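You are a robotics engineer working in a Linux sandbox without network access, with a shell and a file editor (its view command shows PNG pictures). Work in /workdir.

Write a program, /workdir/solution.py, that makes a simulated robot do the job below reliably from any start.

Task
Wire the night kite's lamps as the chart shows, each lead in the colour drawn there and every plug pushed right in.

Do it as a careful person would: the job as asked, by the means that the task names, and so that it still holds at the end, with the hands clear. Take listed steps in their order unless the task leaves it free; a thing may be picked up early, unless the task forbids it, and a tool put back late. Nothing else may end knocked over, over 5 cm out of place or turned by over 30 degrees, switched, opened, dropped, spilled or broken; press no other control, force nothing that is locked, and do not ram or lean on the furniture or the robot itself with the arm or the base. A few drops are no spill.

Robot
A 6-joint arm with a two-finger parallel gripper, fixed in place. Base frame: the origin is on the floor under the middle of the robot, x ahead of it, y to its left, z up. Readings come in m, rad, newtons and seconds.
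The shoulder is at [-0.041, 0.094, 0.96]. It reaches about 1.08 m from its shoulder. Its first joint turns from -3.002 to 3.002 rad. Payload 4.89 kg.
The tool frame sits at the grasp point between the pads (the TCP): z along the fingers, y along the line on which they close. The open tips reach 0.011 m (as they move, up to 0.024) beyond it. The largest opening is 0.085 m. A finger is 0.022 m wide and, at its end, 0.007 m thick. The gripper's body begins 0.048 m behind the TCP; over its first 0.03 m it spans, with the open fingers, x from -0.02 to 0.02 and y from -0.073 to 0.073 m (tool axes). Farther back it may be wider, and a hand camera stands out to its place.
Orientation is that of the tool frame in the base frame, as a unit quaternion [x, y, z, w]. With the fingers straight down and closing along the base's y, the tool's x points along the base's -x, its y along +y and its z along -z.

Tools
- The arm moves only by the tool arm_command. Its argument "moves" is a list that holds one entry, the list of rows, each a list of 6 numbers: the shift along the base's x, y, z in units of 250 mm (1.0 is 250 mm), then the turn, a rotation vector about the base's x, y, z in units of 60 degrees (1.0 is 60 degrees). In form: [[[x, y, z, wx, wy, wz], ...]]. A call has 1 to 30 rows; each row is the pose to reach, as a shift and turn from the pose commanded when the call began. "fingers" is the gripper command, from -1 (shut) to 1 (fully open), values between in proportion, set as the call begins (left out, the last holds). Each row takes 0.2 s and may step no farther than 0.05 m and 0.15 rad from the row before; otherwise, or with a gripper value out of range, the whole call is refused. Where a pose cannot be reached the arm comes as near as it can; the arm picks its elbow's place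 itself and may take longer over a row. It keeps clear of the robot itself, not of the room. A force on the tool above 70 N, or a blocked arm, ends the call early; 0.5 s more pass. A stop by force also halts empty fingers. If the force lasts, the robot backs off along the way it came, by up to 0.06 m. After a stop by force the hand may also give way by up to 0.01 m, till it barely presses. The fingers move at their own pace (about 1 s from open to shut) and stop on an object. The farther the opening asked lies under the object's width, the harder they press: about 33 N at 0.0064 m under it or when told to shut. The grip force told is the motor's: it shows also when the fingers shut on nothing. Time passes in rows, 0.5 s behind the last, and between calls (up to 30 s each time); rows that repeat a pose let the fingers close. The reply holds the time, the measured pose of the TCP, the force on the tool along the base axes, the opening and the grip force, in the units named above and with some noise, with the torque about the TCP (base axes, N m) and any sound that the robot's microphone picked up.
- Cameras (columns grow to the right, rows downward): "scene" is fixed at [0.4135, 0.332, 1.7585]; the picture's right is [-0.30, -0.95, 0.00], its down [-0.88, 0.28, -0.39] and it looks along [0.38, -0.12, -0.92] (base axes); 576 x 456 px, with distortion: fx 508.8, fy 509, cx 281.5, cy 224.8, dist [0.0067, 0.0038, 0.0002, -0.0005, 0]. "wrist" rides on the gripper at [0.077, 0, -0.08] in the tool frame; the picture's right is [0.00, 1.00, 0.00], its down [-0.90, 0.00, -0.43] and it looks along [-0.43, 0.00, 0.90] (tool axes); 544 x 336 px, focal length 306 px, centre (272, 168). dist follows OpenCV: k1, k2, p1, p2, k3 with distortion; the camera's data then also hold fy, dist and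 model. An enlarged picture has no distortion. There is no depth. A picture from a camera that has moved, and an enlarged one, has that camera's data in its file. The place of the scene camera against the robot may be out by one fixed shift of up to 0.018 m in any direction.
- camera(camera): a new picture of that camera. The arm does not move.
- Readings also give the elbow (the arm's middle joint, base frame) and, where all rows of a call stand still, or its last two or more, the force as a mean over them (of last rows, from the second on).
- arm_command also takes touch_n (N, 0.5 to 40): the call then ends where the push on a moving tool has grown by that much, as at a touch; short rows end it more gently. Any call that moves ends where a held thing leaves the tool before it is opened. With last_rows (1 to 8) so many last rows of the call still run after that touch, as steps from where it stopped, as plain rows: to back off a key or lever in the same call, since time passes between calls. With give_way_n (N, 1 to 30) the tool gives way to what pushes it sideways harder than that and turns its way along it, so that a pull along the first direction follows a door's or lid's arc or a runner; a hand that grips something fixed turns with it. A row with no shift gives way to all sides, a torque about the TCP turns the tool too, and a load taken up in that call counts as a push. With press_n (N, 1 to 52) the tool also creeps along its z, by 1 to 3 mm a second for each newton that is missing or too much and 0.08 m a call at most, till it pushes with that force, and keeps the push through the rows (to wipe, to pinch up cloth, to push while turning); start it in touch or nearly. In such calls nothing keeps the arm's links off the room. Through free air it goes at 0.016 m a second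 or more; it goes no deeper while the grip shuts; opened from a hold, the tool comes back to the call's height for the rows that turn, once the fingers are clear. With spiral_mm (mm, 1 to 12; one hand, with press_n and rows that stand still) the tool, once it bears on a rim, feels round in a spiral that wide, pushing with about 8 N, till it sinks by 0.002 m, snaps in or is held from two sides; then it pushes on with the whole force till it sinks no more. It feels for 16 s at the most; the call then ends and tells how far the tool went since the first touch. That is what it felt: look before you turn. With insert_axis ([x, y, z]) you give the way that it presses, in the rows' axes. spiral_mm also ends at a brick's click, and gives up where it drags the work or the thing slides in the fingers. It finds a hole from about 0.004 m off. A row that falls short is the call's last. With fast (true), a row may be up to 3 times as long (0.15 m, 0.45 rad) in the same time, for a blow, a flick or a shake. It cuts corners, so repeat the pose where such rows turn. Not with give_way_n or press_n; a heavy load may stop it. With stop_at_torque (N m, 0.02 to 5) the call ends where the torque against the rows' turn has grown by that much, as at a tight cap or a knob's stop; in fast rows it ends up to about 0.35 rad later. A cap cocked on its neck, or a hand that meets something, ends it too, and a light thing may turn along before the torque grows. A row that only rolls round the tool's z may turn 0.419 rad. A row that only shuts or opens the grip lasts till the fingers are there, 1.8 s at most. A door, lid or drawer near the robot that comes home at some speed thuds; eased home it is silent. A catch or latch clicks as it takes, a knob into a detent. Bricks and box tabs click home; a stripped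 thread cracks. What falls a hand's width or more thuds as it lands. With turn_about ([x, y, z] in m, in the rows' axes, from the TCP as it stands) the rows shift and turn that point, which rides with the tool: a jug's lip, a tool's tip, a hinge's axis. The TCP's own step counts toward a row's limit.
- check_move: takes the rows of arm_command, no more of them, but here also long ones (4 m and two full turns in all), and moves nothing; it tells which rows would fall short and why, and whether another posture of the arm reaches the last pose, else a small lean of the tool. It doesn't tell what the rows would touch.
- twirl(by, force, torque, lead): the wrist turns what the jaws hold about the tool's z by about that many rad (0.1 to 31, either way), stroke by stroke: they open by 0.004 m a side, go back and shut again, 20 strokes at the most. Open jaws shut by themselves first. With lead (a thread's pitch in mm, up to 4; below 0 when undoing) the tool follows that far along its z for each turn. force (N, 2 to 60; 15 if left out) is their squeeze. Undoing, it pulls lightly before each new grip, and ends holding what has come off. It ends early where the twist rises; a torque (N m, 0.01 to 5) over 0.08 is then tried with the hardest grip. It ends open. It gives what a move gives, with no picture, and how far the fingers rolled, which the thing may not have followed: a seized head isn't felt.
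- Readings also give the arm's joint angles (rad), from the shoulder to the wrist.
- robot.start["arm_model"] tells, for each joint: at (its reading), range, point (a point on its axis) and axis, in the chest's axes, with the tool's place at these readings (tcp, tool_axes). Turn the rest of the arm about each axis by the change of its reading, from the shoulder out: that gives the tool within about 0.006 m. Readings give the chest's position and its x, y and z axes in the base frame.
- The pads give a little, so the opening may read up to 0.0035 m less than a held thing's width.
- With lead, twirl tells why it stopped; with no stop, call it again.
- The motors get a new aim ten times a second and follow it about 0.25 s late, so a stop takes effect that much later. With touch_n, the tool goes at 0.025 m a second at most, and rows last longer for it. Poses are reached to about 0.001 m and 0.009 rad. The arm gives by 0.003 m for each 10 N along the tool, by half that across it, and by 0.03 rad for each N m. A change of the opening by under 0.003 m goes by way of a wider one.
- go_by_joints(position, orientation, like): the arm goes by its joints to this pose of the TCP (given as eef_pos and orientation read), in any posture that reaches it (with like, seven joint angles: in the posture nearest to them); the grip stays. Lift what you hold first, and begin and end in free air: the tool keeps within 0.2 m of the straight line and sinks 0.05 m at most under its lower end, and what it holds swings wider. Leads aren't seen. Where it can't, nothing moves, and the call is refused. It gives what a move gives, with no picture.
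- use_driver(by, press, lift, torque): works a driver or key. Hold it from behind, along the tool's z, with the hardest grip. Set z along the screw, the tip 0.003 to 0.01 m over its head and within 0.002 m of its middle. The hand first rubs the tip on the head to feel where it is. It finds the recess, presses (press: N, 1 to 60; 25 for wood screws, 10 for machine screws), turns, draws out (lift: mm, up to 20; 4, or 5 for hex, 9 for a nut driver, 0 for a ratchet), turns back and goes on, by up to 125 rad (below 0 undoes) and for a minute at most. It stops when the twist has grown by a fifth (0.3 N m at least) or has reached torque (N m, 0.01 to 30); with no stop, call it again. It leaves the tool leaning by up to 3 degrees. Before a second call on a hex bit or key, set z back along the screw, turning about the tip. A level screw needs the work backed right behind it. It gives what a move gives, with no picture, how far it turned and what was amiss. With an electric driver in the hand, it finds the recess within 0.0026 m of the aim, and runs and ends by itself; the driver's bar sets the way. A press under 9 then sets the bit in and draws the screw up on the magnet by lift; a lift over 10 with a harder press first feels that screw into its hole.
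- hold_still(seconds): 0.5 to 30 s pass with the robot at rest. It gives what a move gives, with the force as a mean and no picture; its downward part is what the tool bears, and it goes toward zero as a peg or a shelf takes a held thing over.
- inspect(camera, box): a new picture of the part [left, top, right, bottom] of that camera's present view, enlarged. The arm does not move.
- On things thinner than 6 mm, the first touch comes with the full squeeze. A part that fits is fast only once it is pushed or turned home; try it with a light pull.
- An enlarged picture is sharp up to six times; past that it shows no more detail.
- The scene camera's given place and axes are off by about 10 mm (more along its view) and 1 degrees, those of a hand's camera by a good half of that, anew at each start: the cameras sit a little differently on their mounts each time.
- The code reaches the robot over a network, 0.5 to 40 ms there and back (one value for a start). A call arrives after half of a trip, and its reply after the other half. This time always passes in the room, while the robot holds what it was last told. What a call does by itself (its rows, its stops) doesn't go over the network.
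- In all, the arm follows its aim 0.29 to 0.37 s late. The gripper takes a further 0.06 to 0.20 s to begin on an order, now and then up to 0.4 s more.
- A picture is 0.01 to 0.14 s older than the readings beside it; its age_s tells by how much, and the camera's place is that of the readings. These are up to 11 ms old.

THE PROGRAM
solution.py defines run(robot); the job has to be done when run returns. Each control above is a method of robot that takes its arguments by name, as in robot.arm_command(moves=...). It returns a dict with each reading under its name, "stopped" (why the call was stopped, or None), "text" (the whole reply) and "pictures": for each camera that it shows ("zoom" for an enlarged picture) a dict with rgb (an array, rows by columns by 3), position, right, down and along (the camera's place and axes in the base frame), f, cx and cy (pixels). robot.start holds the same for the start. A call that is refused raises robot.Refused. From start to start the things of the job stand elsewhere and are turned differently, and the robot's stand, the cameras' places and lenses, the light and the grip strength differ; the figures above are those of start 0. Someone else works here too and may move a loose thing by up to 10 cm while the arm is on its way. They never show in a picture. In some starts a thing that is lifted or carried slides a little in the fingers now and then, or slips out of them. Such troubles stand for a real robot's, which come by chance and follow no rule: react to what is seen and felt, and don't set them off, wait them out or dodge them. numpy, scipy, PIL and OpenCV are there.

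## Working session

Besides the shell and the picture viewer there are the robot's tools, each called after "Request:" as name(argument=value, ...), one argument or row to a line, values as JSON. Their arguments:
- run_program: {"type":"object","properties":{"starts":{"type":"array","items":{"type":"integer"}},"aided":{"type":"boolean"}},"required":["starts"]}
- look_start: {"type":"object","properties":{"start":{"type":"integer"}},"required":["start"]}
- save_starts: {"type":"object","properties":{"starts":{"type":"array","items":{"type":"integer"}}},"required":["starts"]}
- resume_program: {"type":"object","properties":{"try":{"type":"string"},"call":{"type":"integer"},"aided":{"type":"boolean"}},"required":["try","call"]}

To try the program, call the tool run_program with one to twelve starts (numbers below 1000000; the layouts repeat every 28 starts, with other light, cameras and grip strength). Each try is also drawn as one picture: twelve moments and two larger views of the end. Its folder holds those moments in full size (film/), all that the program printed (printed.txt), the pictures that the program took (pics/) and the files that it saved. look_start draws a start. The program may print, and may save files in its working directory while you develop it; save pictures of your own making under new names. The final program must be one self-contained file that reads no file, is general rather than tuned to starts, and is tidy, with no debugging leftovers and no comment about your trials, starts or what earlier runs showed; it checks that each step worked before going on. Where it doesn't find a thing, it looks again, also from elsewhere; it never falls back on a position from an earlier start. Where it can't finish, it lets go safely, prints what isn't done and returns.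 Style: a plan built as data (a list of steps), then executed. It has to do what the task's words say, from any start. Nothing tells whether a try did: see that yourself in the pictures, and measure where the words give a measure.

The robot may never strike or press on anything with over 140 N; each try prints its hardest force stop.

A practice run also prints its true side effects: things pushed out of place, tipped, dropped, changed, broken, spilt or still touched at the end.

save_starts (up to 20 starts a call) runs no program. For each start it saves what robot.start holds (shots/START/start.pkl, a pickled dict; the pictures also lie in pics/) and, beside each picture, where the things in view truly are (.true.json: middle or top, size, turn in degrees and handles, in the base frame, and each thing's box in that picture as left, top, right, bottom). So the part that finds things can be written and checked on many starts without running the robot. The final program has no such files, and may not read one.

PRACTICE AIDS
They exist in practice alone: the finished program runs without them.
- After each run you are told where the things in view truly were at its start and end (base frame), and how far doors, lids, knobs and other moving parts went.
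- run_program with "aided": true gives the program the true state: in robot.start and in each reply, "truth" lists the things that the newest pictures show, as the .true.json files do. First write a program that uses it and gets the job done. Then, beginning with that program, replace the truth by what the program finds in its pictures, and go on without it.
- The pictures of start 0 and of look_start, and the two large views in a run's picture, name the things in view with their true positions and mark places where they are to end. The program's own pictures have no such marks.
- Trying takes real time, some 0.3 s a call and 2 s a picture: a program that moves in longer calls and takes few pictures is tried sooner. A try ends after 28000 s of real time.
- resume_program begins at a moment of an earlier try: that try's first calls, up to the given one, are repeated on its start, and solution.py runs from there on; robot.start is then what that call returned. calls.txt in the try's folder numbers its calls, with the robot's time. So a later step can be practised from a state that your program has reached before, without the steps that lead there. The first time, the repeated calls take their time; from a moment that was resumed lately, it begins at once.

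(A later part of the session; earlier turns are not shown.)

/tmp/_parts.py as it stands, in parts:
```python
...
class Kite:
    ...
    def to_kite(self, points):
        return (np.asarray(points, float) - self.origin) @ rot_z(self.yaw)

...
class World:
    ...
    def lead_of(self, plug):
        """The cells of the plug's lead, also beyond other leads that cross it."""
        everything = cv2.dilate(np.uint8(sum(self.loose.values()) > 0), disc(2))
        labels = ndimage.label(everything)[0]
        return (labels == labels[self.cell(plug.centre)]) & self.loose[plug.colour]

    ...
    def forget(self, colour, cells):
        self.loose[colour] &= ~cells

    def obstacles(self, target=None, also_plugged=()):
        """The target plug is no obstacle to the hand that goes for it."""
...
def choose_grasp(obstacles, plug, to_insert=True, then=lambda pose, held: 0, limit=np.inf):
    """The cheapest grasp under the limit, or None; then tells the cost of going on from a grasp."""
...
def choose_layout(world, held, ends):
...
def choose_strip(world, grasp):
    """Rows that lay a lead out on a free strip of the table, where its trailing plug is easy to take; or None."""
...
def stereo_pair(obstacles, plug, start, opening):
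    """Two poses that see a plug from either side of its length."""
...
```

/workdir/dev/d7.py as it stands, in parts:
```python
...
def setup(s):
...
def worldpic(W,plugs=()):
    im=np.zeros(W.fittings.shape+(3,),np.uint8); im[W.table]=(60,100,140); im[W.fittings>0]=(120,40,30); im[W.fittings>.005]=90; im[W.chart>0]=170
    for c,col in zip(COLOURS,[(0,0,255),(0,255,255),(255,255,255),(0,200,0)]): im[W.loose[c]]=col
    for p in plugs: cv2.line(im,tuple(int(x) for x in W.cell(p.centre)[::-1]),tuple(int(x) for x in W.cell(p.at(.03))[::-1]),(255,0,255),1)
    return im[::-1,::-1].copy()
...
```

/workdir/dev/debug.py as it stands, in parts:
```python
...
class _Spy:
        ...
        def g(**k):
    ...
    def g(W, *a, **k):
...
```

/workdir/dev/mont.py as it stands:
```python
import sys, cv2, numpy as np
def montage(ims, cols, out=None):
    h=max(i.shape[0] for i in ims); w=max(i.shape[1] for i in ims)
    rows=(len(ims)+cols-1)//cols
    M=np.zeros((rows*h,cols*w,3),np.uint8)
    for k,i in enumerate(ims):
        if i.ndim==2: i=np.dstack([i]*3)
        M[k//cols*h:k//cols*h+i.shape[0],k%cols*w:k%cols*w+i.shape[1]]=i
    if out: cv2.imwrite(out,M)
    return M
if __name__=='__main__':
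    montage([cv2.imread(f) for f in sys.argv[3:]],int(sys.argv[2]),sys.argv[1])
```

```bash
cd /workdir && cat parts/50_arm.py parts/55_eyes.py parts/60_worker.py parts/70_plan.py
```

```text
# ---------------------------------------------------------------- moving the arm

class Arm:
    """Sends rows, and keeps track of the commanded pose and of what was heard."""

    def __init__(self, robot):
        self.robot, self.reading = robot, robot.start
        self.aim = self.pose
        self.heard = ""

    @property
    def pose(self):
        return np.array(self.reading["eef_pos"]), Rotation.from_quat(self.reading["orientation"]).as_matrix()

    @property
    def opening(self):
        return self.reading["gripper_width"]

    @property
    def force(self):
        return np.array(self.reading.get("mean force", self.reading["contact_force"]))

    def follow(self, poses, opening=None, **options):
        """Runs through the poses; returns why the arm stopped early, or None."""
        self.heard = ""
        if opening is not None:
            options["fingers"] = float(np.clip(2 * opening / FULL_OPENING - 1, -1, 1))
        for first in range(0, len(poses), ROWS_PER_CALL):
            part = poses[first:first + ROWS_PER_CALL]
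            rows = [[*((position - self.aim[0]) / 0.25).tolist(), *(turn_between(self.aim[1], axes) / np.radians(60)).tolist()]
                    for position, axes in part]
            self.reading = self.robot.arm_command(moves=[rows], **options)
            self.heard += str(self.reading.get("heard", ""))
            self.update_aim(part[-1], bool(self.reading["stopped"]) or "press_n" in options)
            if self.reading["stopped"]:
                return self.reading["stopped"]
        return None

    def update_aim(self, wanted, lost_track):
        """Blends in the measured pose, so that a lasting offset is made up for by the next move."""
        position, axes = self.pose
        share = 1.0 if lost_track or np.linalg.norm(position - wanted[0]) > 0.006 else 0.6
        self.aim = (wanted[0] + share * (position - wanted[0]), rotation(share * turn_between(wanted[1], axes)) @ wanted[1])

    def line_to(self, position, axes=None, pace=1.0, smooth=False, rest=0, **options):
        end = (np.asarray(position, float), self.aim[1] if axes is None else axes)
        return self.follow(rows_along(straight(self.aim, end), pace, smooth) + [end] * rest, **options)

    def set_opening(self, opening):
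        return self.follow([self.aim] * 2, opening)


# ---------------------------------------------------------------- the hand's camera

def looking_at(target, distance, yaw, slant):
    """The tool pose whose camera sees the target from that far, slanting from straight down."""
    axes = hand(yaw, np.arcsin(0.43) - slant)
    return target - axes @ (CAMERA_AT + distance * CAMERA_AXES[:, 2]), axes


def viewpoints(obstacles, target, distance, opening, yaws=range(-150, 181, 30), slants=(10, 25, 40, 55)):
    """Free poses from which the camera sees the target, each with its cost."""
    poses = [looking_at(target, distance, *np.radians(angles)) for angles in product(yaws, slants)]
    return [(cost, pose) for pose in poses if (cost := obstacles.cost(pose, opening)) < 4]


def effort(start, end):
    return np.abs(joints_for(*end, strict=False) - joints_for(*start, strict=False)).max()


def stereo_pair(obstacles, plug, start, opening):
    """Two poses that see a plug from either side of its length."""
    normal, options = plug.normal(), []
    for cost, pose in viewpoints(obstacles, plug.centre, 0.25, opening):
        back = -pose[1] @ CAMERA_AXES[:, 2]
        around = np.arctan2(back @ np.cross(plug.axis, normal), back @ normal)
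        options.append((cost + 4 * ramp(abs(back @ plug.axis), 0.4, 0.9) + 2 * ramp(back[2], 0.8, 0.5), around, pose))
    if not options:
        raise Trouble("the camera can't be brought to a plug")
    joints = [joints_for(*option[2]) for option in options]
    costs = {(i, j): a[0] + b[0] + 10 * ramp(abs(a[1] - b[1]), 0.9, 0) + np.abs(joints[i] - joints[j]).max() / 3
             for (i, a), (j, b) in product(enumerate(options), repeat=2)}
    return sorted((options[k][2] for k in min(costs, key=costs.get)), key=lambda pose: effort(start, pose))


@dataclass
class Shot:
    picture: dict
    tcp: np.ndarray
    opening: float


class Eyes:
    """Takes pictures with the hand's camera and learns how that camera sits on its mount."""

    def __init__(self, robot, arm):
        self.robot, self.arm = robot, arm
        self.mount_error, self.gains = np.zeros(6), np.ones(3)
        self.lens = self.view(self.shoot())

    def shoot(self, box=None):
        if box is None:
            picture = self.robot.camera(camera="wrist")["pictures"]["wrist"]
        else:
            picture = self.robot.inspect(camera="wrist", box=[int(edge) for edge in box])["pictures"]["zoom"]
        return Shot(picture, self.arm.pose[0], self.arm.opening)

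    def placed(self, shot, mount_error):
        """Place and axes of the camera, and axes of the tool, when the shot was taken."""
        given = camera_axes(shot.picture)
        tool = given @ CAMERA_AXES.T
        return shot.tcp + tool @ (CAMERA_AT + mount_error[:3]), given @ rotation(mount_error[3:]), tool

    def view(self, shot):
        position, axes, tool = self.placed(shot, self.mount_error)
        view = View(shot.picture, position, axes)
        view.tool, view.gains = (shot.tcp, tool), self.gains
        for corners in finger_blocks(shot.opening):
            outline = view.project(shot.tcp + corners.reshape(-1, 3) @ tool.T)
            cv2.fillConvexPoly(view.hidden, cv2.convexHull(np.int32(np.clip(outline, -9999, 9999))), 1)
        view.hidden = cv2.dilate(view.hidden, np.ones((int(view.focal[0] / 120) * 2 + 1,) * 2))
        return view

    def look(self, at, span):
        """An enlarged view that shows span metres of the picture's height round a point."""
        position, axes = self.arm.pose
        local = ((at - position) @ axes - CAMERA_AT - self.mount_error[:3]) @ CAMERA_AXES
        half = self.lens.size / 2 * np.clip(self.lens.focal[0] * span / local[2] / self.lens.size[1], 1 / 6, 1)
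        middle = np.clip(local[:2] / local[2] * self.lens.focal + self.lens.centre, half, self.lens.size - half)
        return self.view(self.shoot([*(middle - half), *(middle + half)]))

    def look_wide(self):
        """The whole view at twice the size, put together from four enlarged ones."""
        width, height = self.lens.size // 2
        shots = [[self.shoot([x, y, x + width, y + height]) for x in (0, width)] for y in (0, height)]
        rgb = np.vstack([np.hstack([shot.picture["rgb"] for shot in row]) for row in shots])
        return self.view(Shot({**shots[0][0].picture, "rgb": rgb}, shots[0][0].tcp, shots[0][0].opening))

    def calibrate(self, shots, kite):
        """Fits the camera's mount and the kite's pose to the sockets' rings; returns the kite, or None."""
        for slack in (0.012, 0.004, 0.002):
            views = [self.view(shot) for shot in shots]
            seen = [(k, name, find_ring(view, kite.socket(name), slack)) for k, view in enumerate(views) for name in SOCKETS]
            seen = [ring for ring in seen if ring[2] is not None]
            if len(seen) < 5 * len(shots):
                return None

            def misfit(values):
                trial = Kite(values[6:9], values[9])
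                for view, shot in zip(views, shots):
                    view.position, view.axes, _ = self.placed(shot, values[:6])
                errors = [views[k].project(trial.socket(name)) - pixel for k, name, pixel in seen]
                return np.r_[np.concatenate(errors), values[:6] * 20]

            fit = least_squares(misfit, np.r_[self.mount_error, kite.origin, kite.yaw], loss="cauchy", f_scale=0.5, x_scale=0.001)
            self.mount_error, kite = fit.x[:6], Kite(fit.x[6:9], fit.x[9])
        return kite if np.median(np.abs(fit.fun)) < 0.4 else None


# ---------------------------------------------------------------- the skills

class Worker:
    def __init__(self, robot):
        self.robot = robot
        self.arm = Arm(robot)
        self.eyes = Eyes(robot, self.arm)
        self.world, self.held = None, None
        self.lying, self.trailing = [], {}

    # Moving

    def move(self, rows, opening=None, **options):
        stopped = self.arm.follow(rows, opening, **options)
        if self.held and self.arm.opening < 0.008:
            self.held = None
            raise Trouble("the plug slipped out of the fingers")
        if stopped:
            raise Trouble(f"the arm stopped: {stopped}")

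    def travel(self, goal, opening=None, rest=2, load=np.zeros((0, 3)), **style):
        if self.world is None:
            rows = rows_along(swept(self.arm.aim, goal))
        else:
            rows = route(self.world.obstacles(), self.arm.aim, goal, max(self.arm.opening, opening or 0), load, **style)
        self.move(rows + [goal] * rest, opening)

    def view_from_afar(self, target, distance, slants, yaw=0.0, opening=None):
        """Takes the camera to the first pose within reach; tells whether there was one."""
        for slant in slants:
            pose = looking_at(target, distance, yaw, np.radians(slant))
            if joints_for(*pose) is not None:
                self.travel(pose, opening)
                return True
        return False

    # Finding things

    def find_kite(self):
        scene = self.robot.camera(camera="scene")["pictures"]["scene"]
        rough = find_sail(View(scene, scene["position"], camera_axes(scene)))
        around = [np.array([0, 0, USUAL_TABLE_HEIGHT]) + 0.7 * heading(a) for a in np.radians([20, -25, 65, 0, 45])]
        for target in ([rough.origin] if rough else []) + around:
            if self.view_from_afar(target, 0.5, range(15, 50, 5), opening=FULL_OPENING):
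                rough = find_sail(self.eyes.view(self.eyes.shoot()))
                kite = rough and self.measure_kite(rough)
                if kite:
                    self.world = World(kite)
                    return
        raise Trouble("the kite was not found")

    def measure_kite(self, rough):
        if not self.view_from_afar(rough.to_base([0, 0, 0.02]), 0.33, range(10, 40, 5), rough.yaw):
            return None
        shots = [self.eyes.shoot()]
        view = self.eyes.view(shots[0])
        self.eyes.gains = white_balance(view)
        kite = find_sockets(view, find_sail(view) or rough)
        if kite is None:
            return None
        for distance, yaw, slant in [(0.26, 70, 25), (0.24, 0, 45), (0.26, -70, 25), (0.2, 0, 10)]:
            if self.view_from_afar(kite.to_base([-0.03, 0, 0.02]), distance, [slant, slant + 10], kite.yaw + np.radians(yaw)):
                shots.append(self.eyes.shoot())
        return self.eyes.calibrate(shots, kite)

    def study_chart(self):
        kite = self.world.kite
        for side, distance in [(0, 0.5), (0, 0.42), (0.15, 0.55), (-0.15, 0.55)]:
            if self.view_from_afar(kite.to_base([0.27, side, 0.17]), distance, (62, 55, 48), kite.yaw):
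                chart = find_chart(self.eyes.view(self.eyes.shoot()), kite)
                leads = chart and read_chart(self.eyes.look(chart.drawn([-0.01, 0]), 0.27), chart)
                if leads:
                    self.world.chart = np.float32(chart.height_at(self.world.grid))
                    return leads
        raise Trouble("the chart could not be read")

    def survey(self, aside=0.0):
        """Looks over the whole table and notes the loose leads and their plugs."""
        world = self.world
        if not self.view_from_afar(world.kite.to_base([0.07, aside, 0]), 0.62, range(10, 50, 5), world.kite.yaw, opening=0):
            raise Trouble("the table can't be looked over")
        view = self.eyes.look_wide()
        world.note_table(view)
        world.note_leads([view])
        grid = world.kite.to_base(plane_grid(np.arange(-0.25, 0.42, 0.001), np.arange(-0.66, 0.66, 0.001), PLUG_RADIUS))
        found = [search_plug([view], colour, blob) for colour in COLOURS for blob in blobs(view, colour, grid)
                 if world.loose[colour][world.cell(blob)]]
        self.lying = distinct([fit_plug([view], plug, (FREE, FREE, SURE, FREE, SURE)) for plug in found if plug.match > 0.55])

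    def look_closely(self, rough, radius):
        """The loose plug of that colour near a rough place, measured from two sides, and the views."""
        world, views = self.world, []
        for pose in stereo_pair(world.obstacles(), rough, self.arm.aim, 0.025):
            self.travel(pose, 0.025)
            views.append(self.eyes.look(rough.centre, 0.08 + 1.3 * radius))
        world.note_leads(views)
        offsets, found = np.arange(-radius - 0.03, radius + 0.03, 0.001), []
        grid = np.r_[rough.centre[:2], world.kite.table + PLUG_RADIUS] + plane_grid(offsets, offsets, 0)
        for order in (views, views[::-1]):
            for blob in blobs(order[0], rough.colour, grid):
                plug = search_plug(order, rough.colour, blob, np.arange(0, 0.06, 0.003), np.radians([0, 25, -25, -50, -75]))
                if plug.match > 0.55 and world.may_lie(plug) and all(np.linalg.norm(plug.centre - p.centre) > 0.01 for p in found):
                    found.append(fit_plug(views, plug, [FREE] * 5))
        found = [plug for plug in distinct(found) if world.may_lie(plug) and flat_distance(plug.centre, rough.centre) < radius]
        if not found:
            raise Trouble(f"the {rough.colour} plug is not where it was expected")
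        return self.settled(views, min(found, key=lambda plug: flat_distance(plug.centre, rough.centre))), views

    def settled(self, views, plug):
        """A plug that seems to lie flat on the bare table is fitted again as lying so."""
        level = self.world.kite.table + PLUG_RADIUS
        if plug.centre[2] - level > 0.0015 or abs(plug.axis[2]) > 0.12 or self.world.fittings[self.world.cell(plug.centre)] > 0:
            return plug
        return fit_plug(views, Plug(plug.colour, np.r_[plug.centre[:2], level], heading(bearing(plug.axis))), (FREE, FREE, SURE, FREE, SURE))

    # Handling a plug

    def pick(self, plug, grasp):
        """Takes a last look from close by, and grasps the plug if it has stayed where it was."""
        self.travel(backed_off(grasp.pose), grasp.opening)
        again = fit_plug([self.eyes.look(plug.centre, 0.07)], plug, (FREE, FREE, SURE, FREE, SURE))
        shift = again.centre - plug.centre
        if again.match < 0.6 or np.linalg.norm(shift) > 0.004 or again.axis @ plug.axis < 0.98:
            raise Trouble(f"the {plug.colour} plug has moved")
        pose = shifted(grasp.pose, shift)
        self.arm.follow(rows_along(straight(self.arm.aim, backed_off(pose, 0.015)), 0.4))
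        self.arm.follow(rows_along(straight(self.arm.aim, pose), 0.1) + [pose], touch_n=6)
        if np.linalg.norm(self.arm.pose[0] - pose[0]) > 0.0035:
            raise Trouble("the fingers met something on their way to a plug")
        self.arm.set_opening(0)
        if not 0.0105 < self.arm.opening < 0.0142:
            raise Trouble(f"the fingers shut to {self.arm.opening * 1000:.1f} mm, which is no plug alone")
        held = grasp.held.placed(pose).in_frame(self.arm.pose)
        self.held = Plug(plug.colour, held.centre * [1, 0, 1], unit(held.axis * [1, 0, 1]))

    def check_grip(self):
        """Measures how the plug sits between the fingers."""
        view = self.eyes.look(self.held.placed(self.arm.pose).centre, 0.065)
        view.position, view.axes = (view.position - view.tool[0]) @ view.tool[1], view.tool[1].T @ view.axes
        plug = fit_plug([view], self.held, (FREE, SURE, 1000, SURE, 1000), above=np.cross([0, 1, 0], self.held.axis))

    def hoist(self):
        """Lifts the held plug till its lead hangs free."""
        start, level = self.arm.aim, self.world.kite.table + LEAD_SPAN[self.held.colour] + 0.08
        clear = raised(start, start[0][2] + 0.04)
        upright = rotation(unit(np.cross(start[1][:, 2], -UP)) * np.arccos(-start[1][2, 2])) @ start[1]
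        goal = raised((start[0], upright), level)
        self.move(rows_along(straight(start, clear), 0.3) + rows_along(swept(clear, goal), 0.7, smooth=True))

    def lay(self, rows):
        """Carries the hanging lead to the first of the rows, and lays it out along them."""
        self.travel(rows[0], rest=4, load=hanging_points(self.held, rows[0][1]), pace=0.8, smooth=True)
        self.move(rows[1:] + rows[-1:])

    def push_home(self, socket, yaw):
        """Pushes the held plug into the socket under it, till it snaps."""
        seated = self.world.seated(socket, self.held.colour)
        self.check_grip()
        pose = seat_pose(self.held, seated, yaw)
        self.arm.follow([shifted(pose, rise * UP) for rise in np.arange(HOVER - 0.002, -0.0125, -0.002)], touch_n=16)
        if "snap" not in self.arm.heard:
            self.arm.follow([self.arm.aim] * 3, press_n=18, spiral_mm=4, insert_axis=[0, 0, -1])
        if "snap" not in self.arm.heard:
            raise Trouble(f"the plug did not go into {socket}")
        self.world.plugged[socket] = self.held.colour

    def let_go(self, opening=RELEASE_OPENING):
        self.held = None
        self.arm.set_opening(opening)
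        self.arm.follow(rows_along(straight(self.arm.aim, backed_off(self.arm.aim, 0.06)), 0.3))

    # Wiring

    def take_lead(self, colour):
        """Picks up a loose lead by a plug, laying it out within reach first if need be."""
        for _ in range(3):
            self.survey()
            plugs = [plug for plug in self.lying if plug.colour == colour]
            if not plugs:
                raise Trouble(f"no loose {colour} lead was found")
            options = []
            for plug in plugs:
                obstacles = self.world.obstacles(plug)
                grasp = choose_grasp(obstacles, plug, limit=14)
                spare = grasp or choose_grasp(obstacles, plug, to_insert=False, limit=20)
                if spare:
                    options.append((spare.cost + 15 * (grasp is None) + 20 * (not self.world.lies_free(plug, plugs)), plug))
            if not options:
                raise Trouble(f"no {colour} plug can be grasped")
            plug, _ = self.look_closely(min(options, key=lambda option: option[0])[1], 0.025)
            obstacles = self.world.obstacles(plug)
            grasp = choose_grasp(obstacles, plug, limit=14)
            self.world.forget(colour, self.world.lead_of(plug))
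            if grasp:
                return plug, grasp
            grasp = choose_grasp(obstacles, plug, to_insert=False, limit=20)
            rows = grasp and choose_strip(self.world, grasp)
            if not rows:
                raise Trouble(f"the {colour} lead can't be brought within reach")
            self.pick(plug, grasp)
            self.hoist()
            self.lay(rows)
            self.let_go(0.03)
        raise Trouble(f"the {colour} lead did not come to lie within reach")

    def plug_first_end(self, colour, ends):
        plug, grasp = self.take_lead(colour)
        layout = choose_layout(self.world, grasp.held, ends)
        if layout is None:
            raise Trouble(f"there is no room to lay the {colour} lead down")
        self.pick(plug, grasp)
        self.hoist()
        self.check_grip()
        seated = self.world.seated(layout.first, colour)
        goal = shifted(seat_pose(self.held, seated, layout.yaw), HOVER * UP)
        self.lay(drape(self.world.obstacles(), self.held, goal, layout.way, landing_distance(colour)))
        self.push_home(layout.first, layout.yaw)
        self.let_go()
        spot = np.r_[seated.centre[:2], self.world.kite.table + PLUG_RADIUS] + landing_distance(colour) * heading(layout.way)
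        self.trailing[layout.first] = Plug(colour, spot, heading(layout.way))

    def plug_second_end(self, colour, anchor, socket):
        world = self.world
        plug, _ = self.look_closely(self.trailing[anchor], 0.07)
        obstacles = world.obstacles(plug)
        usual = grasp_of(plug, np.radians(40), 0, 0, 0.0053, 1)[1]
        costs = seat_costs(obstacles, usual, world.seated(socket, colour))
        grasp = choose_grasp(obstacles, plug, limit=40, then=lambda pose, held: finish(obstacles, world, anchor, socket, pose, held, costs)[0])
        if grasp is None:
            raise Trouble(f"the {colour} lead's second plug can't be grasped")
        self.pick(plug, grasp)
        world.forget(colour, world.lead_of(plug))
        costs = seat_costs(obstacles, self.held, world.seated(socket, colour))
        _, yaw, rows = finish(obstacles, world, anchor, socket, self.arm.aim, self.held, costs)
        self.move(rows + rows[-1:])
        self.push_home(socket, yaw)
        world.arches.add((anchor, socket))
        self.let_go()

    def wire(self, colour, *ends):
        if not any(end in self.world.plugged for end in ends):
            self.plug_first_end(colour, ends)
        self.plug_second_end(colour, *sorted(ends, key=lambda end: end not in self.world.plugged))


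# ---------------------------------------------------------------- the plan

def make_plan(leads):
    def rank(lead):
        return min((np.hypot(*SOCKETS[end]), SOCKETS[end][1]) for end in lead[1:])
    return sorted(leads, key=rank)


def run(robot):
    worker = Worker(robot)
    worker.find_kite()
    for lead in make_plan(worker.study_chart()):
        worker.wire(*lead)
```

```bash
cd /workdir && cat dev/debug.py dev/lib.py dev/d7.py dev/d8.py dev/snaps.py dev/build.sh; ls runs/015_start13 runs/015_start13/* | head -120; cat runs/015_start13/log.txt | head -150
```

```text
# ======== DEV ONLY
import pickle, time, traceback
np.set_printoptions(precision=4, suppress=True, linewidth=170)
_L = open("log.txt", "w")
def log(*a): print(*a, file=_L, flush=True)
def mm(v): return "[" + " ".join(f"{1000 * x:.1f}" for x in np.atleast_1d(v)) + "]"
class _Spy:
    def __init__(s, r): s.r, s.start, s.n, s.truth, s.t, s.np, s.W = r, r.start, 0, [], 0, 0, None
    def __getattr__(s, name):
        f = getattr(s.r, name)
        if not callable(f): return f
        def g(**k):
            out = f(**k); s.n += 1
            if out.get("pictures"):
                s.np += 1; s.truth = out.get("truth") or []
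                if isinstance(s.truth, dict): s.truth = s.truth.get("things", [])
            if "time" in out: s.t = out["time"]
            if name == "arm_command" and (out.get("heard") or out["stopped"]):
                log(f"      #{s.n} heard={out.get('heard')} stop={str(out['stopped'])[:60]} F={out['contact_force']} w={out['gripper_width']}", out["text"][-300:] if "press_n" in k else "")
            return out
        return g
    def true(s, plug):
        c = [np.array(t["centre"]) for t in s.truth if t["name"] == plug.colour + " plug"]
        c = min(c, key=lambda p: np.linalg.norm(p - plug.centre), default=None)
        return "err " + mm(plug.centre - c) if c is not None and np.linalg.norm(c - plug.centre) < 0.03 else "err ?"
    def snap(s, tag):
        if not SNAPS: return
        sc = s.start["pictures"]["scene"]; v = View(sc, sc["position"], camera_axes(sc)); k = s.W.world.kite
        p = v.project(k.to_base([0.02, 0, 0.03])); h = v.focal[0] * 0.25 / v.depth(k.origin)
        box = [max(p[0] - 1.26 * h, 0), max(p[1] - h, 0), min(p[0] + 1.26 * h, v.size[0]), min(p[1] + h, v.size[1])]
        im = s.inspect(camera="scene", box=[int(b) for b in box])["pictures"]["zoom"]["rgb"]
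        cv2.imwrite(f"snap_{s.n:03d}_{tag}.jpg", im[..., ::-1])
SNAPS = True
def _pl(W, p): return f"{p.colour} {mm(W.world.kite.to_kite(p.centre))} az{np.degrees(bearing(p.axis)):.0f} el{np.degrees(np.arcsin(p.axis[2])):.0f} m{p.match:.2f}"
def _gr(g):
    h = g.held
    return f"grasp phi{np.degrees(np.arctan2(h.axis[0], h.axis[2])):.0f} yaw{np.degrees(bearing(-g.pose[1][:, 0])):.0f} open{g.opening * 1000:.0f} cost{g.cost:.1f}"
def _wrap(name, before=None, after=None):
    f = getattr(Worker, name)
    def g(W, *a, **k):
        t0 = time.time(); W.robot.W = W
        if before: log(f"#{W.robot.n} p{W.robot.np} t{W.robot.t:.0f} {name}", before(W, *a, **k))
        try: out = f(W, *a, **k)
        except Trouble as e:
            if not getattr(e, "told", 0): e.told = 1; log(f"!! #{W.robot.n} p{W.robot.np} {name}: {e}"); print(f"!! #{W.robot.n} {name}: {e}"); W.world and W.robot.snap("trouble")
            raise
        if after:
            r = after(W, out, *a, **k)
            if r: log(f"   #{W.robot.n} p{W.robot.np} {name} ->", r)
        return out
    setattr(Worker, name, g)
_fit = fit_plug; GRIPS = []; SPY = []
def fit_plug(views, guess, sureness, above=UP):
    out = _fit(views, guess, sureness, above)
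    if above is not UP:
        free = _fit(views, guess, (FREE, SURE, FREE, SURE, FREE), above); n = guess.normal(above); d = free.centre - guess.centre
        log(f"      grip free: along {mm(d @ guess.axis)} normal {mm(d @ n)} tilt {np.degrees(free.axis @ n):.1f} m{free.match:.2f}")
        GRIPS.append((dict(vars(views[0]), cache={}), vars(guess), SPY[0].truth))
    return out
_cl = choose_layout
def choose_layout(*a):
    L = _cl(*a); log("   layout", L and f"{L.first} yaw{np.degrees(L.yaw):.0f} way{np.degrees(L.way):.0f} cost{L.cost:.1f}"); return L
_wrap("wire", lambda W, *a: a)
_wrap("find_kite", None, lambda W, o: f"{W.world.kite} {mm(W.eyes.mount_error)}")
_wrap("study_chart")
_wrap("survey", None, lambda W, o, *a: " ".join(p.colour[0] + mm(W.world.kite.to_kite(p.centre)[:2]) for p in W.lying))
_wrap("look_closely", None, lambda W, o, r, rad: f"{_pl(W, o[0])} {W.robot.true(o[0])} from rough {mm(o[0].centre - r.centre)} along {mm((o[0].centre - r.centre) @ r.axis)} daz{np.degrees(wrap(bearing(o[0].axis) - bearing(r.axis))):.0f}")
_wrap("pick", None, lambda W, o, p, g: f"{_gr(g)} w{W.arm.opening} held-plan {mm(W.held.centre - g.held.centre)}")
_wrap("check_grip", None, lambda W, o: W.robot.true(W.held.placed(W.arm.pose)))
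_wrap("hoist"); _wrap("lay", None, lambda W, o, *a: W.robot.snap("laid"))
_wrap("push_home", None, lambda W, o, s, y: f"{s} yaw{np.degrees(y):.0f} off {mm(W.held.placed(W.arm.pose).centre - W.world.seated(s, '').centre)}")
_wrap("let_go", None, lambda W, o, *a: W.robot.snap("letgo"))
for _n in ("plug_first_end", "plug_second_end", "take_lead"): _wrap(_n)
_run = run
def run(robot):
    spy = _Spy(robot); SPY.append(spy); t0 = time.time()
    try: _run(spy)
    except Trouble: pass
    except Exception: log(traceback.format_exc()); print(traceback.format_exc()[-400:])
    pickle.dump(GRIPS, open("grips.pkl", "wb"))
    print("real", round(time.time() - t0), "plugged", len(spy.W.world.plugged))
import glob,pickle,json,sys,time
sys.path.insert(0,'/workdir/dev')
from mont import montage
src=''.join(open(f).read() for f in sorted(glob.glob('/workdir/parts/*.py')))
open('/tmp/_parts.py','w').write(src)
exec(compile(src,'/tmp/_parts.py','exec'))
np.set_printoptions(precision=4,suppress=True,linewidth=150)
STARTS=(0,9,11,15,16,23,25)
def load(s):
    d=pickle.load(open(f'/workdir/runs/012_start{s}/data.pkl','rb'))
    e=Eyes.__new__(Eyes); e.mount_error=d['mount']; e.gains=np.ones(3); e.gains=white_balance(e.view(Shot(**d['cal'][0])))
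    return d,e,Kite(*d['kite'])
def truth(s):
    t=json.load(open(f'/workdir/shots/{s%28}/pics/000_scene.true.json'))
    return t['things']

def draw_plug(im,v,p,col=(255,0,255),k=1):
    side=unit(np.cross(p.axis,p.centre-v.position))
    pts=[p.at(s)+r*side for s,r in [(.013,.0065),(-.013,.0065),(-.013,-.0065),(.013,-.0065),(.013,0),(.023,0),(.013,0)]]
    cv2.polylines(im,[np.int32(((v.project(np.array(pts))+.5)*k-.5)*16)],True,col,1,cv2.LINE_AA,4)
def load13(s):
    d=pickle.load(open(f'/workdir/runs/013_start{s}/data.pkl','rb'))
    e=Eyes.__new__(Eyes); e.mount_error=d['mount']; e.gains=np.ones(3); e.gains=white_balance(e.view(Shot(**d['cal'][0])))
    return d,e,Kite(*d['kite'])
exec(open('/workdir/dev/lib.py').read())
def setup(s):
    d,e,k=load13(s); k=e.calibrate([Shot(**x) for x in d['cal']],k)
    w=Worker.__new__(Worker); w.world=World(k); w.eyes=e
    w.world.chart=np.float32(find_chart(e.view(Shot(**d['chart'][0])),k).height_at(w.world.grid))
    sh=[Shot(**x) for x in d['survey']]
    v=e.view(Shot({**sh[0].picture,'rgb':np.vstack([np.hstack([x.picture['rgb'] for x in r]) for r in (sh[:2],sh[2:])])},sh[0].tcp,sh[0].opening))
    w.view_from_afar=lambda *a,**k:True; e.look_wide=lambda:v
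    t=time.time(); w.survey(); print(s,'survey',round(time.time()-t,2),[(p.colour[0],round(p.match,2),int(w.world.lies_free(p,w.lying))) for p in w.lying])
    return w
def worldpic(W,plugs=()):
    im=np.zeros(W.fittings.shape+(3,),np.uint8); im[W.table]=(60,100,140); im[W.fittings>0]=(120,40,30); im[W.fittings>.005]=90; im[W.chart>0]=170
    for c,col in zip(COLOURS,[(0,0,255),(0,255,255),(255,255,255),(0,200,0)]): im[W.loose[c]]=col
    for p in plugs: cv2.line(im,tuple(int(x) for x in W.cell(p.centre)[::-1]),tuple(int(x) for x in W.cell(p.at(.03))[::-1]),(255,0,255),1)
    return im[::-1,::-1].copy()
if __name__=='__main__':
    ims=[]
    for s in (11,13,20,25):
        w=setup(s); W=w.world; ims.append(worldpic(W,w.lying))
        t=time.time(); gs=[choose_grasp(W.obstacles(p),p,limit=14) for p in w.lying]; print(' grasp',round(time.time()-t,2),[g and round(g.cost,1) for g in gs])
        g=[g for g in gs if g][0]
        for c,*ends in [('red', 'POWER', 'BATTERY'), ('white', 'B', 'right IN'),('yellow', 'C', 'nose IN'), ('white', 'A', 'left IN'), ('green', 'right OUT', 'right tip IN'), ('green', 'left OUT', 'left tip IN')]:
            g.held.colour=c; t=time.time(); L=choose_layout(W,g.held,ends)
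            print('  ',c,L and (L.first,round(np.degrees(L.yaw)),round(np.degrees(L.way)),round(L.cost,1)),round(time.time()-t,1))
            for x in ends: W.plugged[x]=c
            W.arches.add(tuple(ends))
    montage(ims,2,'v/a.png')
exec(open('/workdir/dev/lib.py').read())
def grips(run):
    out=[]
    for vd,g,t in pickle.load(open(f'/workdir/runs/{run}/grips.pkl','rb')):
        v=View.__new__(View); v.__dict__.update(vd); out.append((v,Plug(**g),t))
    return out
if __name__=='__main__':
    ims=[]
    for r in sys.argv[1:]:
        for v,g,t in grips(r): ims.append(v.rgb[:,172:372,::-1].copy())
    montage(ims,8,'v/a.png')
import sys,glob,cv2,os
sys.path.insert(0,'/workdir/dev')
from mont import montage
fs=[]
for a in sys.argv[1:]:
    d,*r=a.split(':'); f=sorted(glob.glob(f'/workdir/runs/{d}/snap_*'))
    if r: f=[x for x in f if int(r[0])<=int(os.path.basename(x)[5:8])<=int(r[-1])]
    fs+=f
ims=[]
for f in fs:
    im=cv2.resize(cv2.imread(f),(400,316),interpolation=cv2.INTER_AREA) if len(fs)>6 else cv2.imread(f)
    cv2.putText(im,f.split('/')[-2][4:]+' '+os.path.basename(f)[5:-4],(3,14),0,.5,(0,0,255),2); ims.append(im)
montage(ims,4 if len(fs)>6 else 3,'/workdir/v/a.png')
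#!/bin/bash
cd /workdir; cat parts/*.py "$@" > solution.py; python3 -m py_compile solution.py && wc -l solution.py
runs/015_start13/calls.txt
runs/015_start13/film.png
runs/015_start13/grips.pkl
runs/015_start13/log.txt
runs/015_start13/printed.txt
runs/015_start13/snap_037_laid.jpg
runs/015_start13/snap_042_letgo.jpg
runs/015_start13/snap_058_letgo.jpg
runs/015_start13/snap_078_laid.jpg
runs/015_start13/snap_081_letgo.jpg
runs/015_start13/snap_102_laid.jpg
runs/015_start13/snap_107_letgo.jpg
runs/015_start13/snap_123_letgo.jpg
runs/015_start13/snap_133_trouble.jpg
runs/015_start13/solution.py

runs/015_start13:
calls.txt
film
film.png
grips.pkl
log.txt
pics
printed.txt
snap_037_laid.jpg
snap_042_letgo.jpg
snap_058_letgo.jpg
snap_078_laid.jpg
snap_081_letgo.jpg
snap_102_laid.jpg
snap_107_letgo.jpg
snap_123_letgo.jpg
snap_133_trouble.jpg
solution.py

runs/015_start13/film:
00_0s.png
01_14s.png
02_28s.png
03_63s.png
04_84s.png
05_107s.png
06_129s.png
07_148s.png
08_189s.png
09_229s.png
10_256s.png
11_296s.png

runs/015_start13/pics:
000_scene.json
000_scene.png
000_wrist.json
000_wrist.png
001_wrist.json
001_wrist.png
002_scene.json
002_scene.png
005_wrist.json
005_wrist.png
007_wrist.json
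007_wrist.png
010_wrist.json
010_wrist.png
012_wrist.json
012_wrist.png
015_wrist.json
015_wrist.png
017_wrist.json
017_wrist.png
020_wrist.json
020_wrist.png
021_zoom.json
021_zoom.png
023_zoom.json
023_zoom.png
024_zoom.json
024_zoom.png
025_zoom.json
025_zoom.png
026_zoom.json
026_zoom.png
029_zoom.json
029_zoom.png
031_zoom.json
031_zoom.png
035_zoom.json
035_zoom.png
041_zoom.json
041_zoom.png
045_zoom.json
045_zoom.png
046_zoom.json
046_zoom.png
051_zoom.json
051_zoom.png
054_zoom.json
054_zoom.png
056_zoom.json
056_zoom.png
059_zoom.json
059_zoom.png
066_zoom.json
066_zoom.png
071_zoom.json
071_zoom.png
074_zoom.json
074_zoom.png
075_zoom.json
075_zoom.png
076_zoom.json
076_zoom.png
077_zoom.json
077_zoom.png
080_zoom.json
080_zoom.png
082_zoom.json
082_zoom.png
085_zoom.json
085_zoom.png
   #14 p8 find_kite -> Kite(origin=array([0.631 , 0.3799, 0.7398]), yaw=np.float64(-0.0018807718023108866)) [1.9 -3.0 -4.5 1.3 -4.2 -7.2]
#17 p10 t28 wire ('white', 'B', 'right IN')
   #22 p14 survey -> y[30.2 235.5] y[-11.2 241.7] r[79.6 -196.6] w[-4.9 -217.4] w[128.6 202.0] w[167.7 186.6] w[34.9 -205.3] g[-62.8 293.2] g[-23.2 306.6] g[15.5 -312.2] r[120.9 -202.1] g[-26.1 -318.8]
   #26 p16 look_closely -> white [-4.7 -215.5 6.5] az109 el0 m0.89 err [-0.1 0.3 0.3] from rough [0.2 1.9 0.0] along [1.7] daz0
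   layout B yaw-20 way-45 cost4.1
   #32 p17 pick -> grasp phi40 yaw-71 open25 cost0.7 w0.0128 held-plan [-0.4 0.0 0.0]
      grip free: along [0.5] normal [-2.9] tilt -7.7 m0.61
   #34 p18 check_grip -> err [-0.1 0.0 -0.5]
      grip free: along [2.0] normal [-51.2] tilt 6.9 m0.20
   #38 p20 check_grip -> err [0.2 -0.3 -0.0]
      #39 heard=snap stop=stopped in row 14: the force on the tool changed by as much  F=[0.3, 0.5, 0.0] w=0.0128 
   #39 p20 push_home -> B yaw-20 off [-0.0 0.1 -0.5]
   #46 p23 look_closely -> white [139.1 -163.3 6.5] az-40 el0 m0.88 err [0.8 -0.7 -0.6] from rough [15.1 -23.8 0.0] along [27.5] daz5
   #51 p24 pick -> grasp phi40 yaw140 open25 cost3.9 w0.0127 held-plan [0.2 -0.0 0.6]
      grip free: along [-0.4] normal [-2.6] tilt -10.1 m0.75
   #54 p25 check_grip -> err [0.1 -0.3 -1.3]
      #55 heard=snap stop=stopped in row 14: the force on the tool changed by as much  F=[0.4, 1.5, 0.9] w=0.0127 
   #55 p25 push_home -> right IN yaw70 off [0.4 0.1 -1.1]
#58 p26 t117 wire ('white', 'A', 'left IN')
   #63 p30 survey -> y[30.3 235.6] r[79.7 -196.8] y[-11.0 241.6] w[128.7 201.8] w[167.7 186.3] g[-62.6 292.8] g[-23.0 306.4] r[121.0 -202.1] g[15.5 -312.6] g[-26.1 -318.7]
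   #67 p32 look_closely -> white [128.5 202.4 6.5] az-111 el0 m0.85 err [-0.1 -0.0 0.4] from rough [-0.2 0.6 0.0] along [-0.5] daz0
   #72 p33 pick -> grasp phi-100 yaw-111 open25 cost0.3 w0.0128 held-plan [-0.5 -0.0 -0.6]
   #86 p39 survey -> y[30.4 235.7] y[-11.0 241.9] r[79.7 -196.6] g[-62.6 293.1] g[-23.0 306.7] r[121.0 -202.1] g[15.4 -312.6] g[-26.2 -318.5] w[112.5 -366.4] w[322.1 -510.1]
   #90 p41 look_closely -> white [322.0 -507.5 6.5] az-45 el0 m0.89 err [-0.0 -0.3 -0.7] from rough [-0.1 2.6 0.0] along [-1.9] daz0
   layout A yaw0 way53 cost11.4
   #95 p42 pick -> grasp phi45 yaw135 open25 cost0.3 w0.0128 held-plan [-0.1 0.0 0.3]
      grip free: along [-0.8] normal [2.1] tilt 2.7 m0.53
   #97 p43 check_grip -> err [0.5 -0.3 -1.2]
      grip free: along [-4.7] normal [14.4] tilt -29.4 m0.38
   #103 p45 check_grip -> err [0.8 0.3 -0.8]
      #104 heard=snap stop=stopped in row 14: the force on the tool changed by as much  F=[0.4, -0.2, 0.9] w=0.0128 
   #104 p45 push_home -> A yaw0 off [-0.0 0.2 -0.5]
   #111 p48 look_closely -> white [115.2 158.1 8.6] az92 el-8 m0.87 err [-0.6 -0.2 0.4] from rough [8.9 3.1 2.1] along [7.9] daz40
   #116 p49 pick -> grasp phi40 yaw-88 open25 cost3.1 w0.0127 held-plan [-0.2 -0.0 0.6]
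      grip free: along [-18.4] normal [20.4] tilt 12.9 m0.34
   #119 p50 check_grip -> err [0.0 0.4 -0.7]
      #120 heard=snap stop=stopped in row 14: the force on the tool changed by as much  F=[0.3, -0.4, 0.6] w=0.0127 
   #120 p50 push_home -> left IN yaw-80 off [0.1 -0.0 -0.9]
#123 p51 t274 wire ('yellow', 'C', 'nose IN')
   #128 p55 survey -> y[-11.2 241.9] y[30.3 236.0] r[79.7 -196.6] g[-62.8 293.1] g[-23.1 306.5] r[121.0 -202.0] g[15.5 -312.5] g[-26.1 -318.6]
   #132 p57 look_closely -> yellow [-11.4 240.9 6.5] az-98 el0 m0.88 err [0.0 -0.2 0.3] from rough [-0.3 -1.0 -0.0] along [1.0] daz-0
!! #132 p57 take_lead: the yellow lead can't be brought within reach
```

Request:
look_start(
  start=13,
)

```text
time: 0.0
eef_pos: [0.4269, -0.1564, 1.0057]
orientation: [0.0, 1.0, 0.0, 0.0]
contact_force: [0.6, -0.4, -0.5]
wrist_torque: [-0.01, 0.02, 0.03]
gripper_width: 0.0853
grip_force: 0.1
joint angles: [-0.745, -0.227, 0.0, 2.126, 1.899, 1.571, -0.745]
elbow: [-0.008, 0.0696, 1.3725]
chest position: [-0.0001, -0.0001, 0.96]
chest axes: [[1.0, 0.0, 0.0], [0.0, 1.0, 0.0], [0.0, 0.0, 1.0]]
pictures: runs/016_start13/pics/000_scene.png, runs/016_start13/pics/000_wrist.png
```

View /workdir/runs/016_start13/pics/000_scene.png

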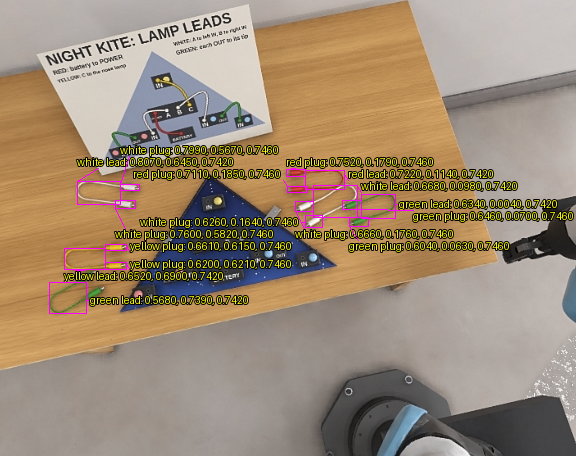

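```bash
cd /workdir && python3 dev/snaps.py 015_start13 015_start11
```

```text
(no output)
```

View /workdir/v/a.png

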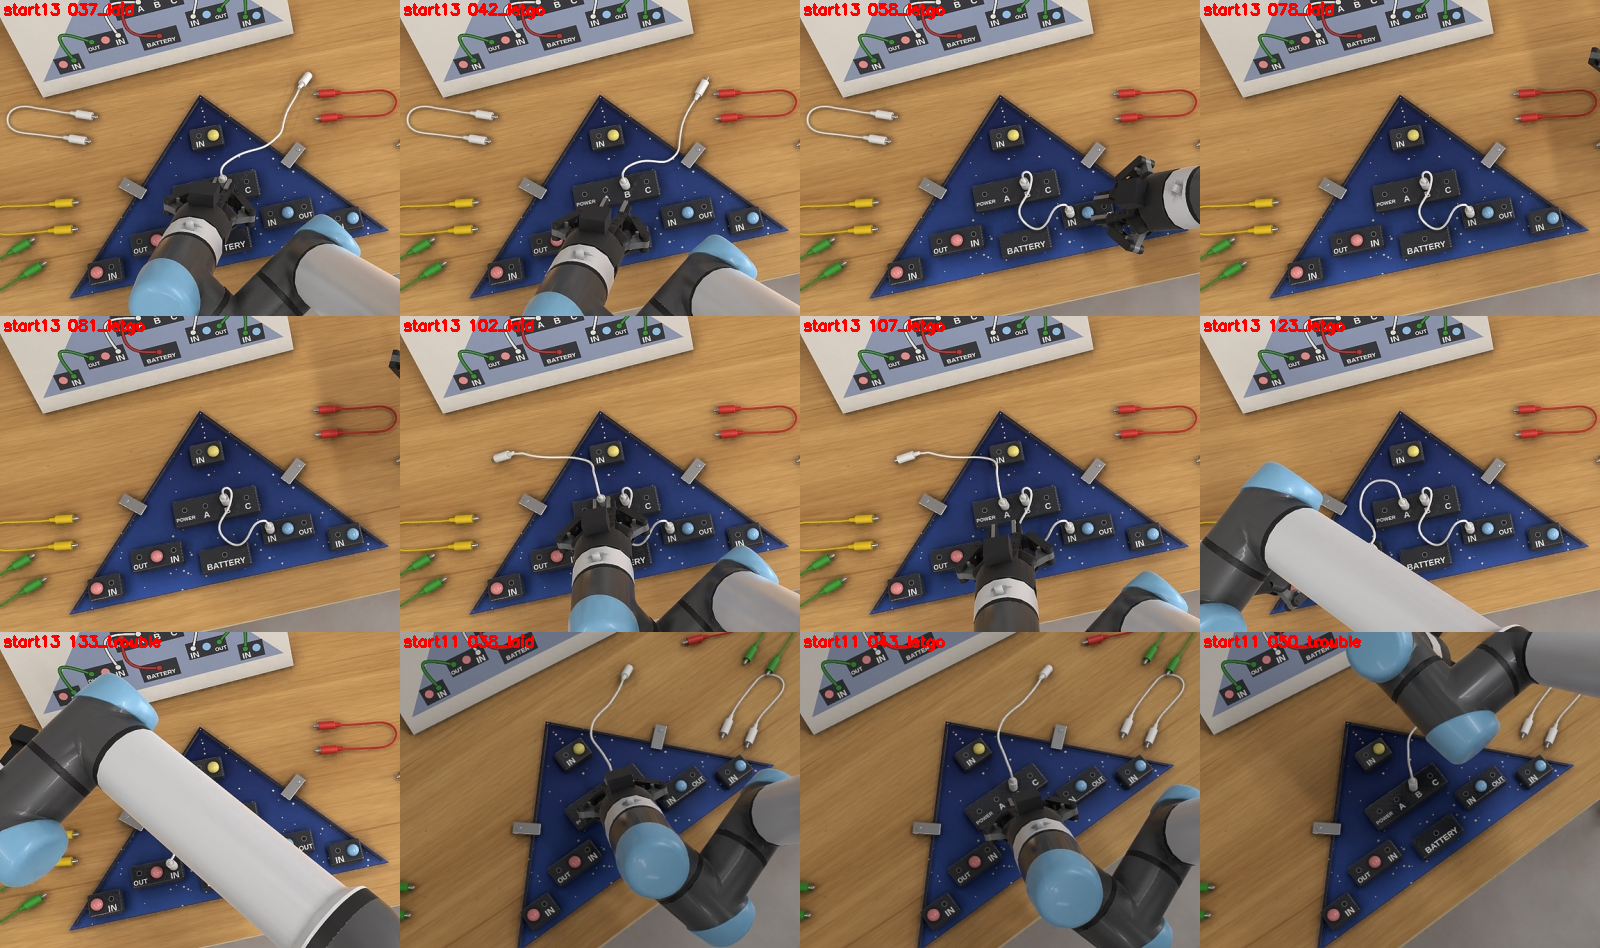

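```bash
cd /workdir && cat > dev/d9.py <<'E'
__name__='x'
exec(open('/workdir/dev/d7.py').read())
import cProfile,pstats
w=setup(13); W=w.world
W.loose['white'][:]=False
for ends in (('B','right IN'),('A','left IN')):
    for x in ends: W.plugged[x]='white'
    W.arches.add(ends)
pr=cProfile.Profile(); pr.enable()
for p in w.lying:
    if p.colour=='yellow':
        t=time.time(); o=W.obstacles(p); t1=time.time(); g=choose_grasp(o,p,limit=14); t2=time.time(); g2=choose_grasp(o,p,to_insert=False,limit=20); t3=time.time()
        keep={k:v.copy() for k,v in W.loose.items()}
        W.forget('yellow',W.lead_of(p))
        r=choose_strip(W,g2); W.loose=keep
        print(W.kite.to_kite(p.centre),g,g2 and g2.cost,r and W.kite.to_kite(r[-1][0]),np.diff([t,t1,t2,t3,time.time()]))
p=[p for p in w.lying if p.colour=='red'][0]; g=choose_grasp(W.obstacles(p),p,limit=14)
t=time.time(); print(choose_layout(W,g.held,('POWER','BATTERY')),time.time()-t)
t=time.time(); stereo_pair(W.obstacles(),p,g.pose,.025); print(time.time()-t)
pr.disable(); pstats.Stats(pr).sort_stats('tottime').print_stats(12)
cv2.imwrite('v/a.png',worldpic(W,w.lying))
E
python3 dev/d9.py 2>&1 | cut -c1-170; grep -n "" runs/015_start13/calls.txt | sed -n 17,60p | cut -c1-150
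```

```text
13 survey 3.04 [('r', np.float64(0.83), 1), ('y', np.float64(0.83), 1), ('y', np.float64(0.83), 1), ('w', np.float64(0.82), 1), ('w', np.float64(0.81), 1), ('w', np.float
[-0.011   0.2421  0.0065] None 0.9333333333333332 None [0.194  0.0936 0.0587 8.9864]
[0.0304 0.2359 0.0065] None 0.9333333333333332 None [0.1767 0.102  0.0292 9.0114]
Layout(first='POWER', second='BATTERY', yaw=np.float64(-0.3490658503988659), way=np.float64(0.39269908169872414), cost=np.float64(10.213431846579052)) 2.928553581237793
0.3025789260864258
         3192240 function calls (3192218 primitive calls) in 22.095 seconds

   Ordered by: internal time
   List reduced from 275 to 12 due to restriction <12>

   ncalls  tottime  percall  cumtime  percall filename:lineno(function)
     9946    4.165    0.000    8.165    0.001 /tmp/_parts.py:585(depths)
   116292    3.199    0.000    3.199    0.000 {method 'reduce' of 'numpy.ufunc' objects}
    15960    1.227    0.000    3.961    0.000 /tmp/_parts.py:41(turn_between)
    19466    0.917    0.000    1.341    0.000 /tmp/_parts.py:257(to_kite)
      510    0.710    0.001   13.241    0.026 /tmp/_parts.py:845(drape)
       21    0.490    0.023    0.735    0.035 /tmp/_parts.py:553(distance_to_segment)
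    32650    0.436    0.000    0.614    0.000 /tmp/_parts.py:33(rot_z)
     3374    0.357    0.000    0.706    0.000 /tmp/_parts.py:102(joints_for)


17:17 28.5 s inspect
18:18 31.1 s arm_command
19:19 31.1 s inspect
20:20 31.1 s inspect
21:21 31.1 s inspect
22:22 31.1 s inspect
23:23 38.3 s arm_command
24:24 38.3 s inspect
25:25 42.6 s arm_command
26:26 42.6 s inspect
27:27 52.7 s arm_command
28:28 53.5 s arm_command
29:29 53.6 s inspect
30:30 54.7 s arm_command
31:31 56.3 s arm_command
32:32 57.7 s arm_command
33:33 62.6 s arm_command
34:34 62.6 s inspect
35:35 68.0 s arm_command
36:36 72.8 s arm_command
37:37 72.9 s inspect
38:38 72.9 s inspect
39:39 76.8 s arm_command
40:40 78.2 s arm_command
41:41 79.8 s arm_command
42:42 79.8 s inspect
43:43 83.8 s arm_command
44:44 83.8 s inspect
45:45 88.1 s arm_command
46:46 88.1 s inspect
47:47 95.8 s arm_command
48:48 95.8 s inspect
49:49 97.0 s arm_command
50:50 98.6 s arm_command
51:51 100.2 s arm_command
52:52 107.0 s arm_command
53:53 110.4 s arm_command
54:54 110.4 s inspect
55:55 114.2 s arm_command
56:56 115.6 s arm_command
57:57 117.2 s arm_command
58:58 117.2 s inspect
59:59 121.0 s arm_command
60:60 121.0 s inspect
```

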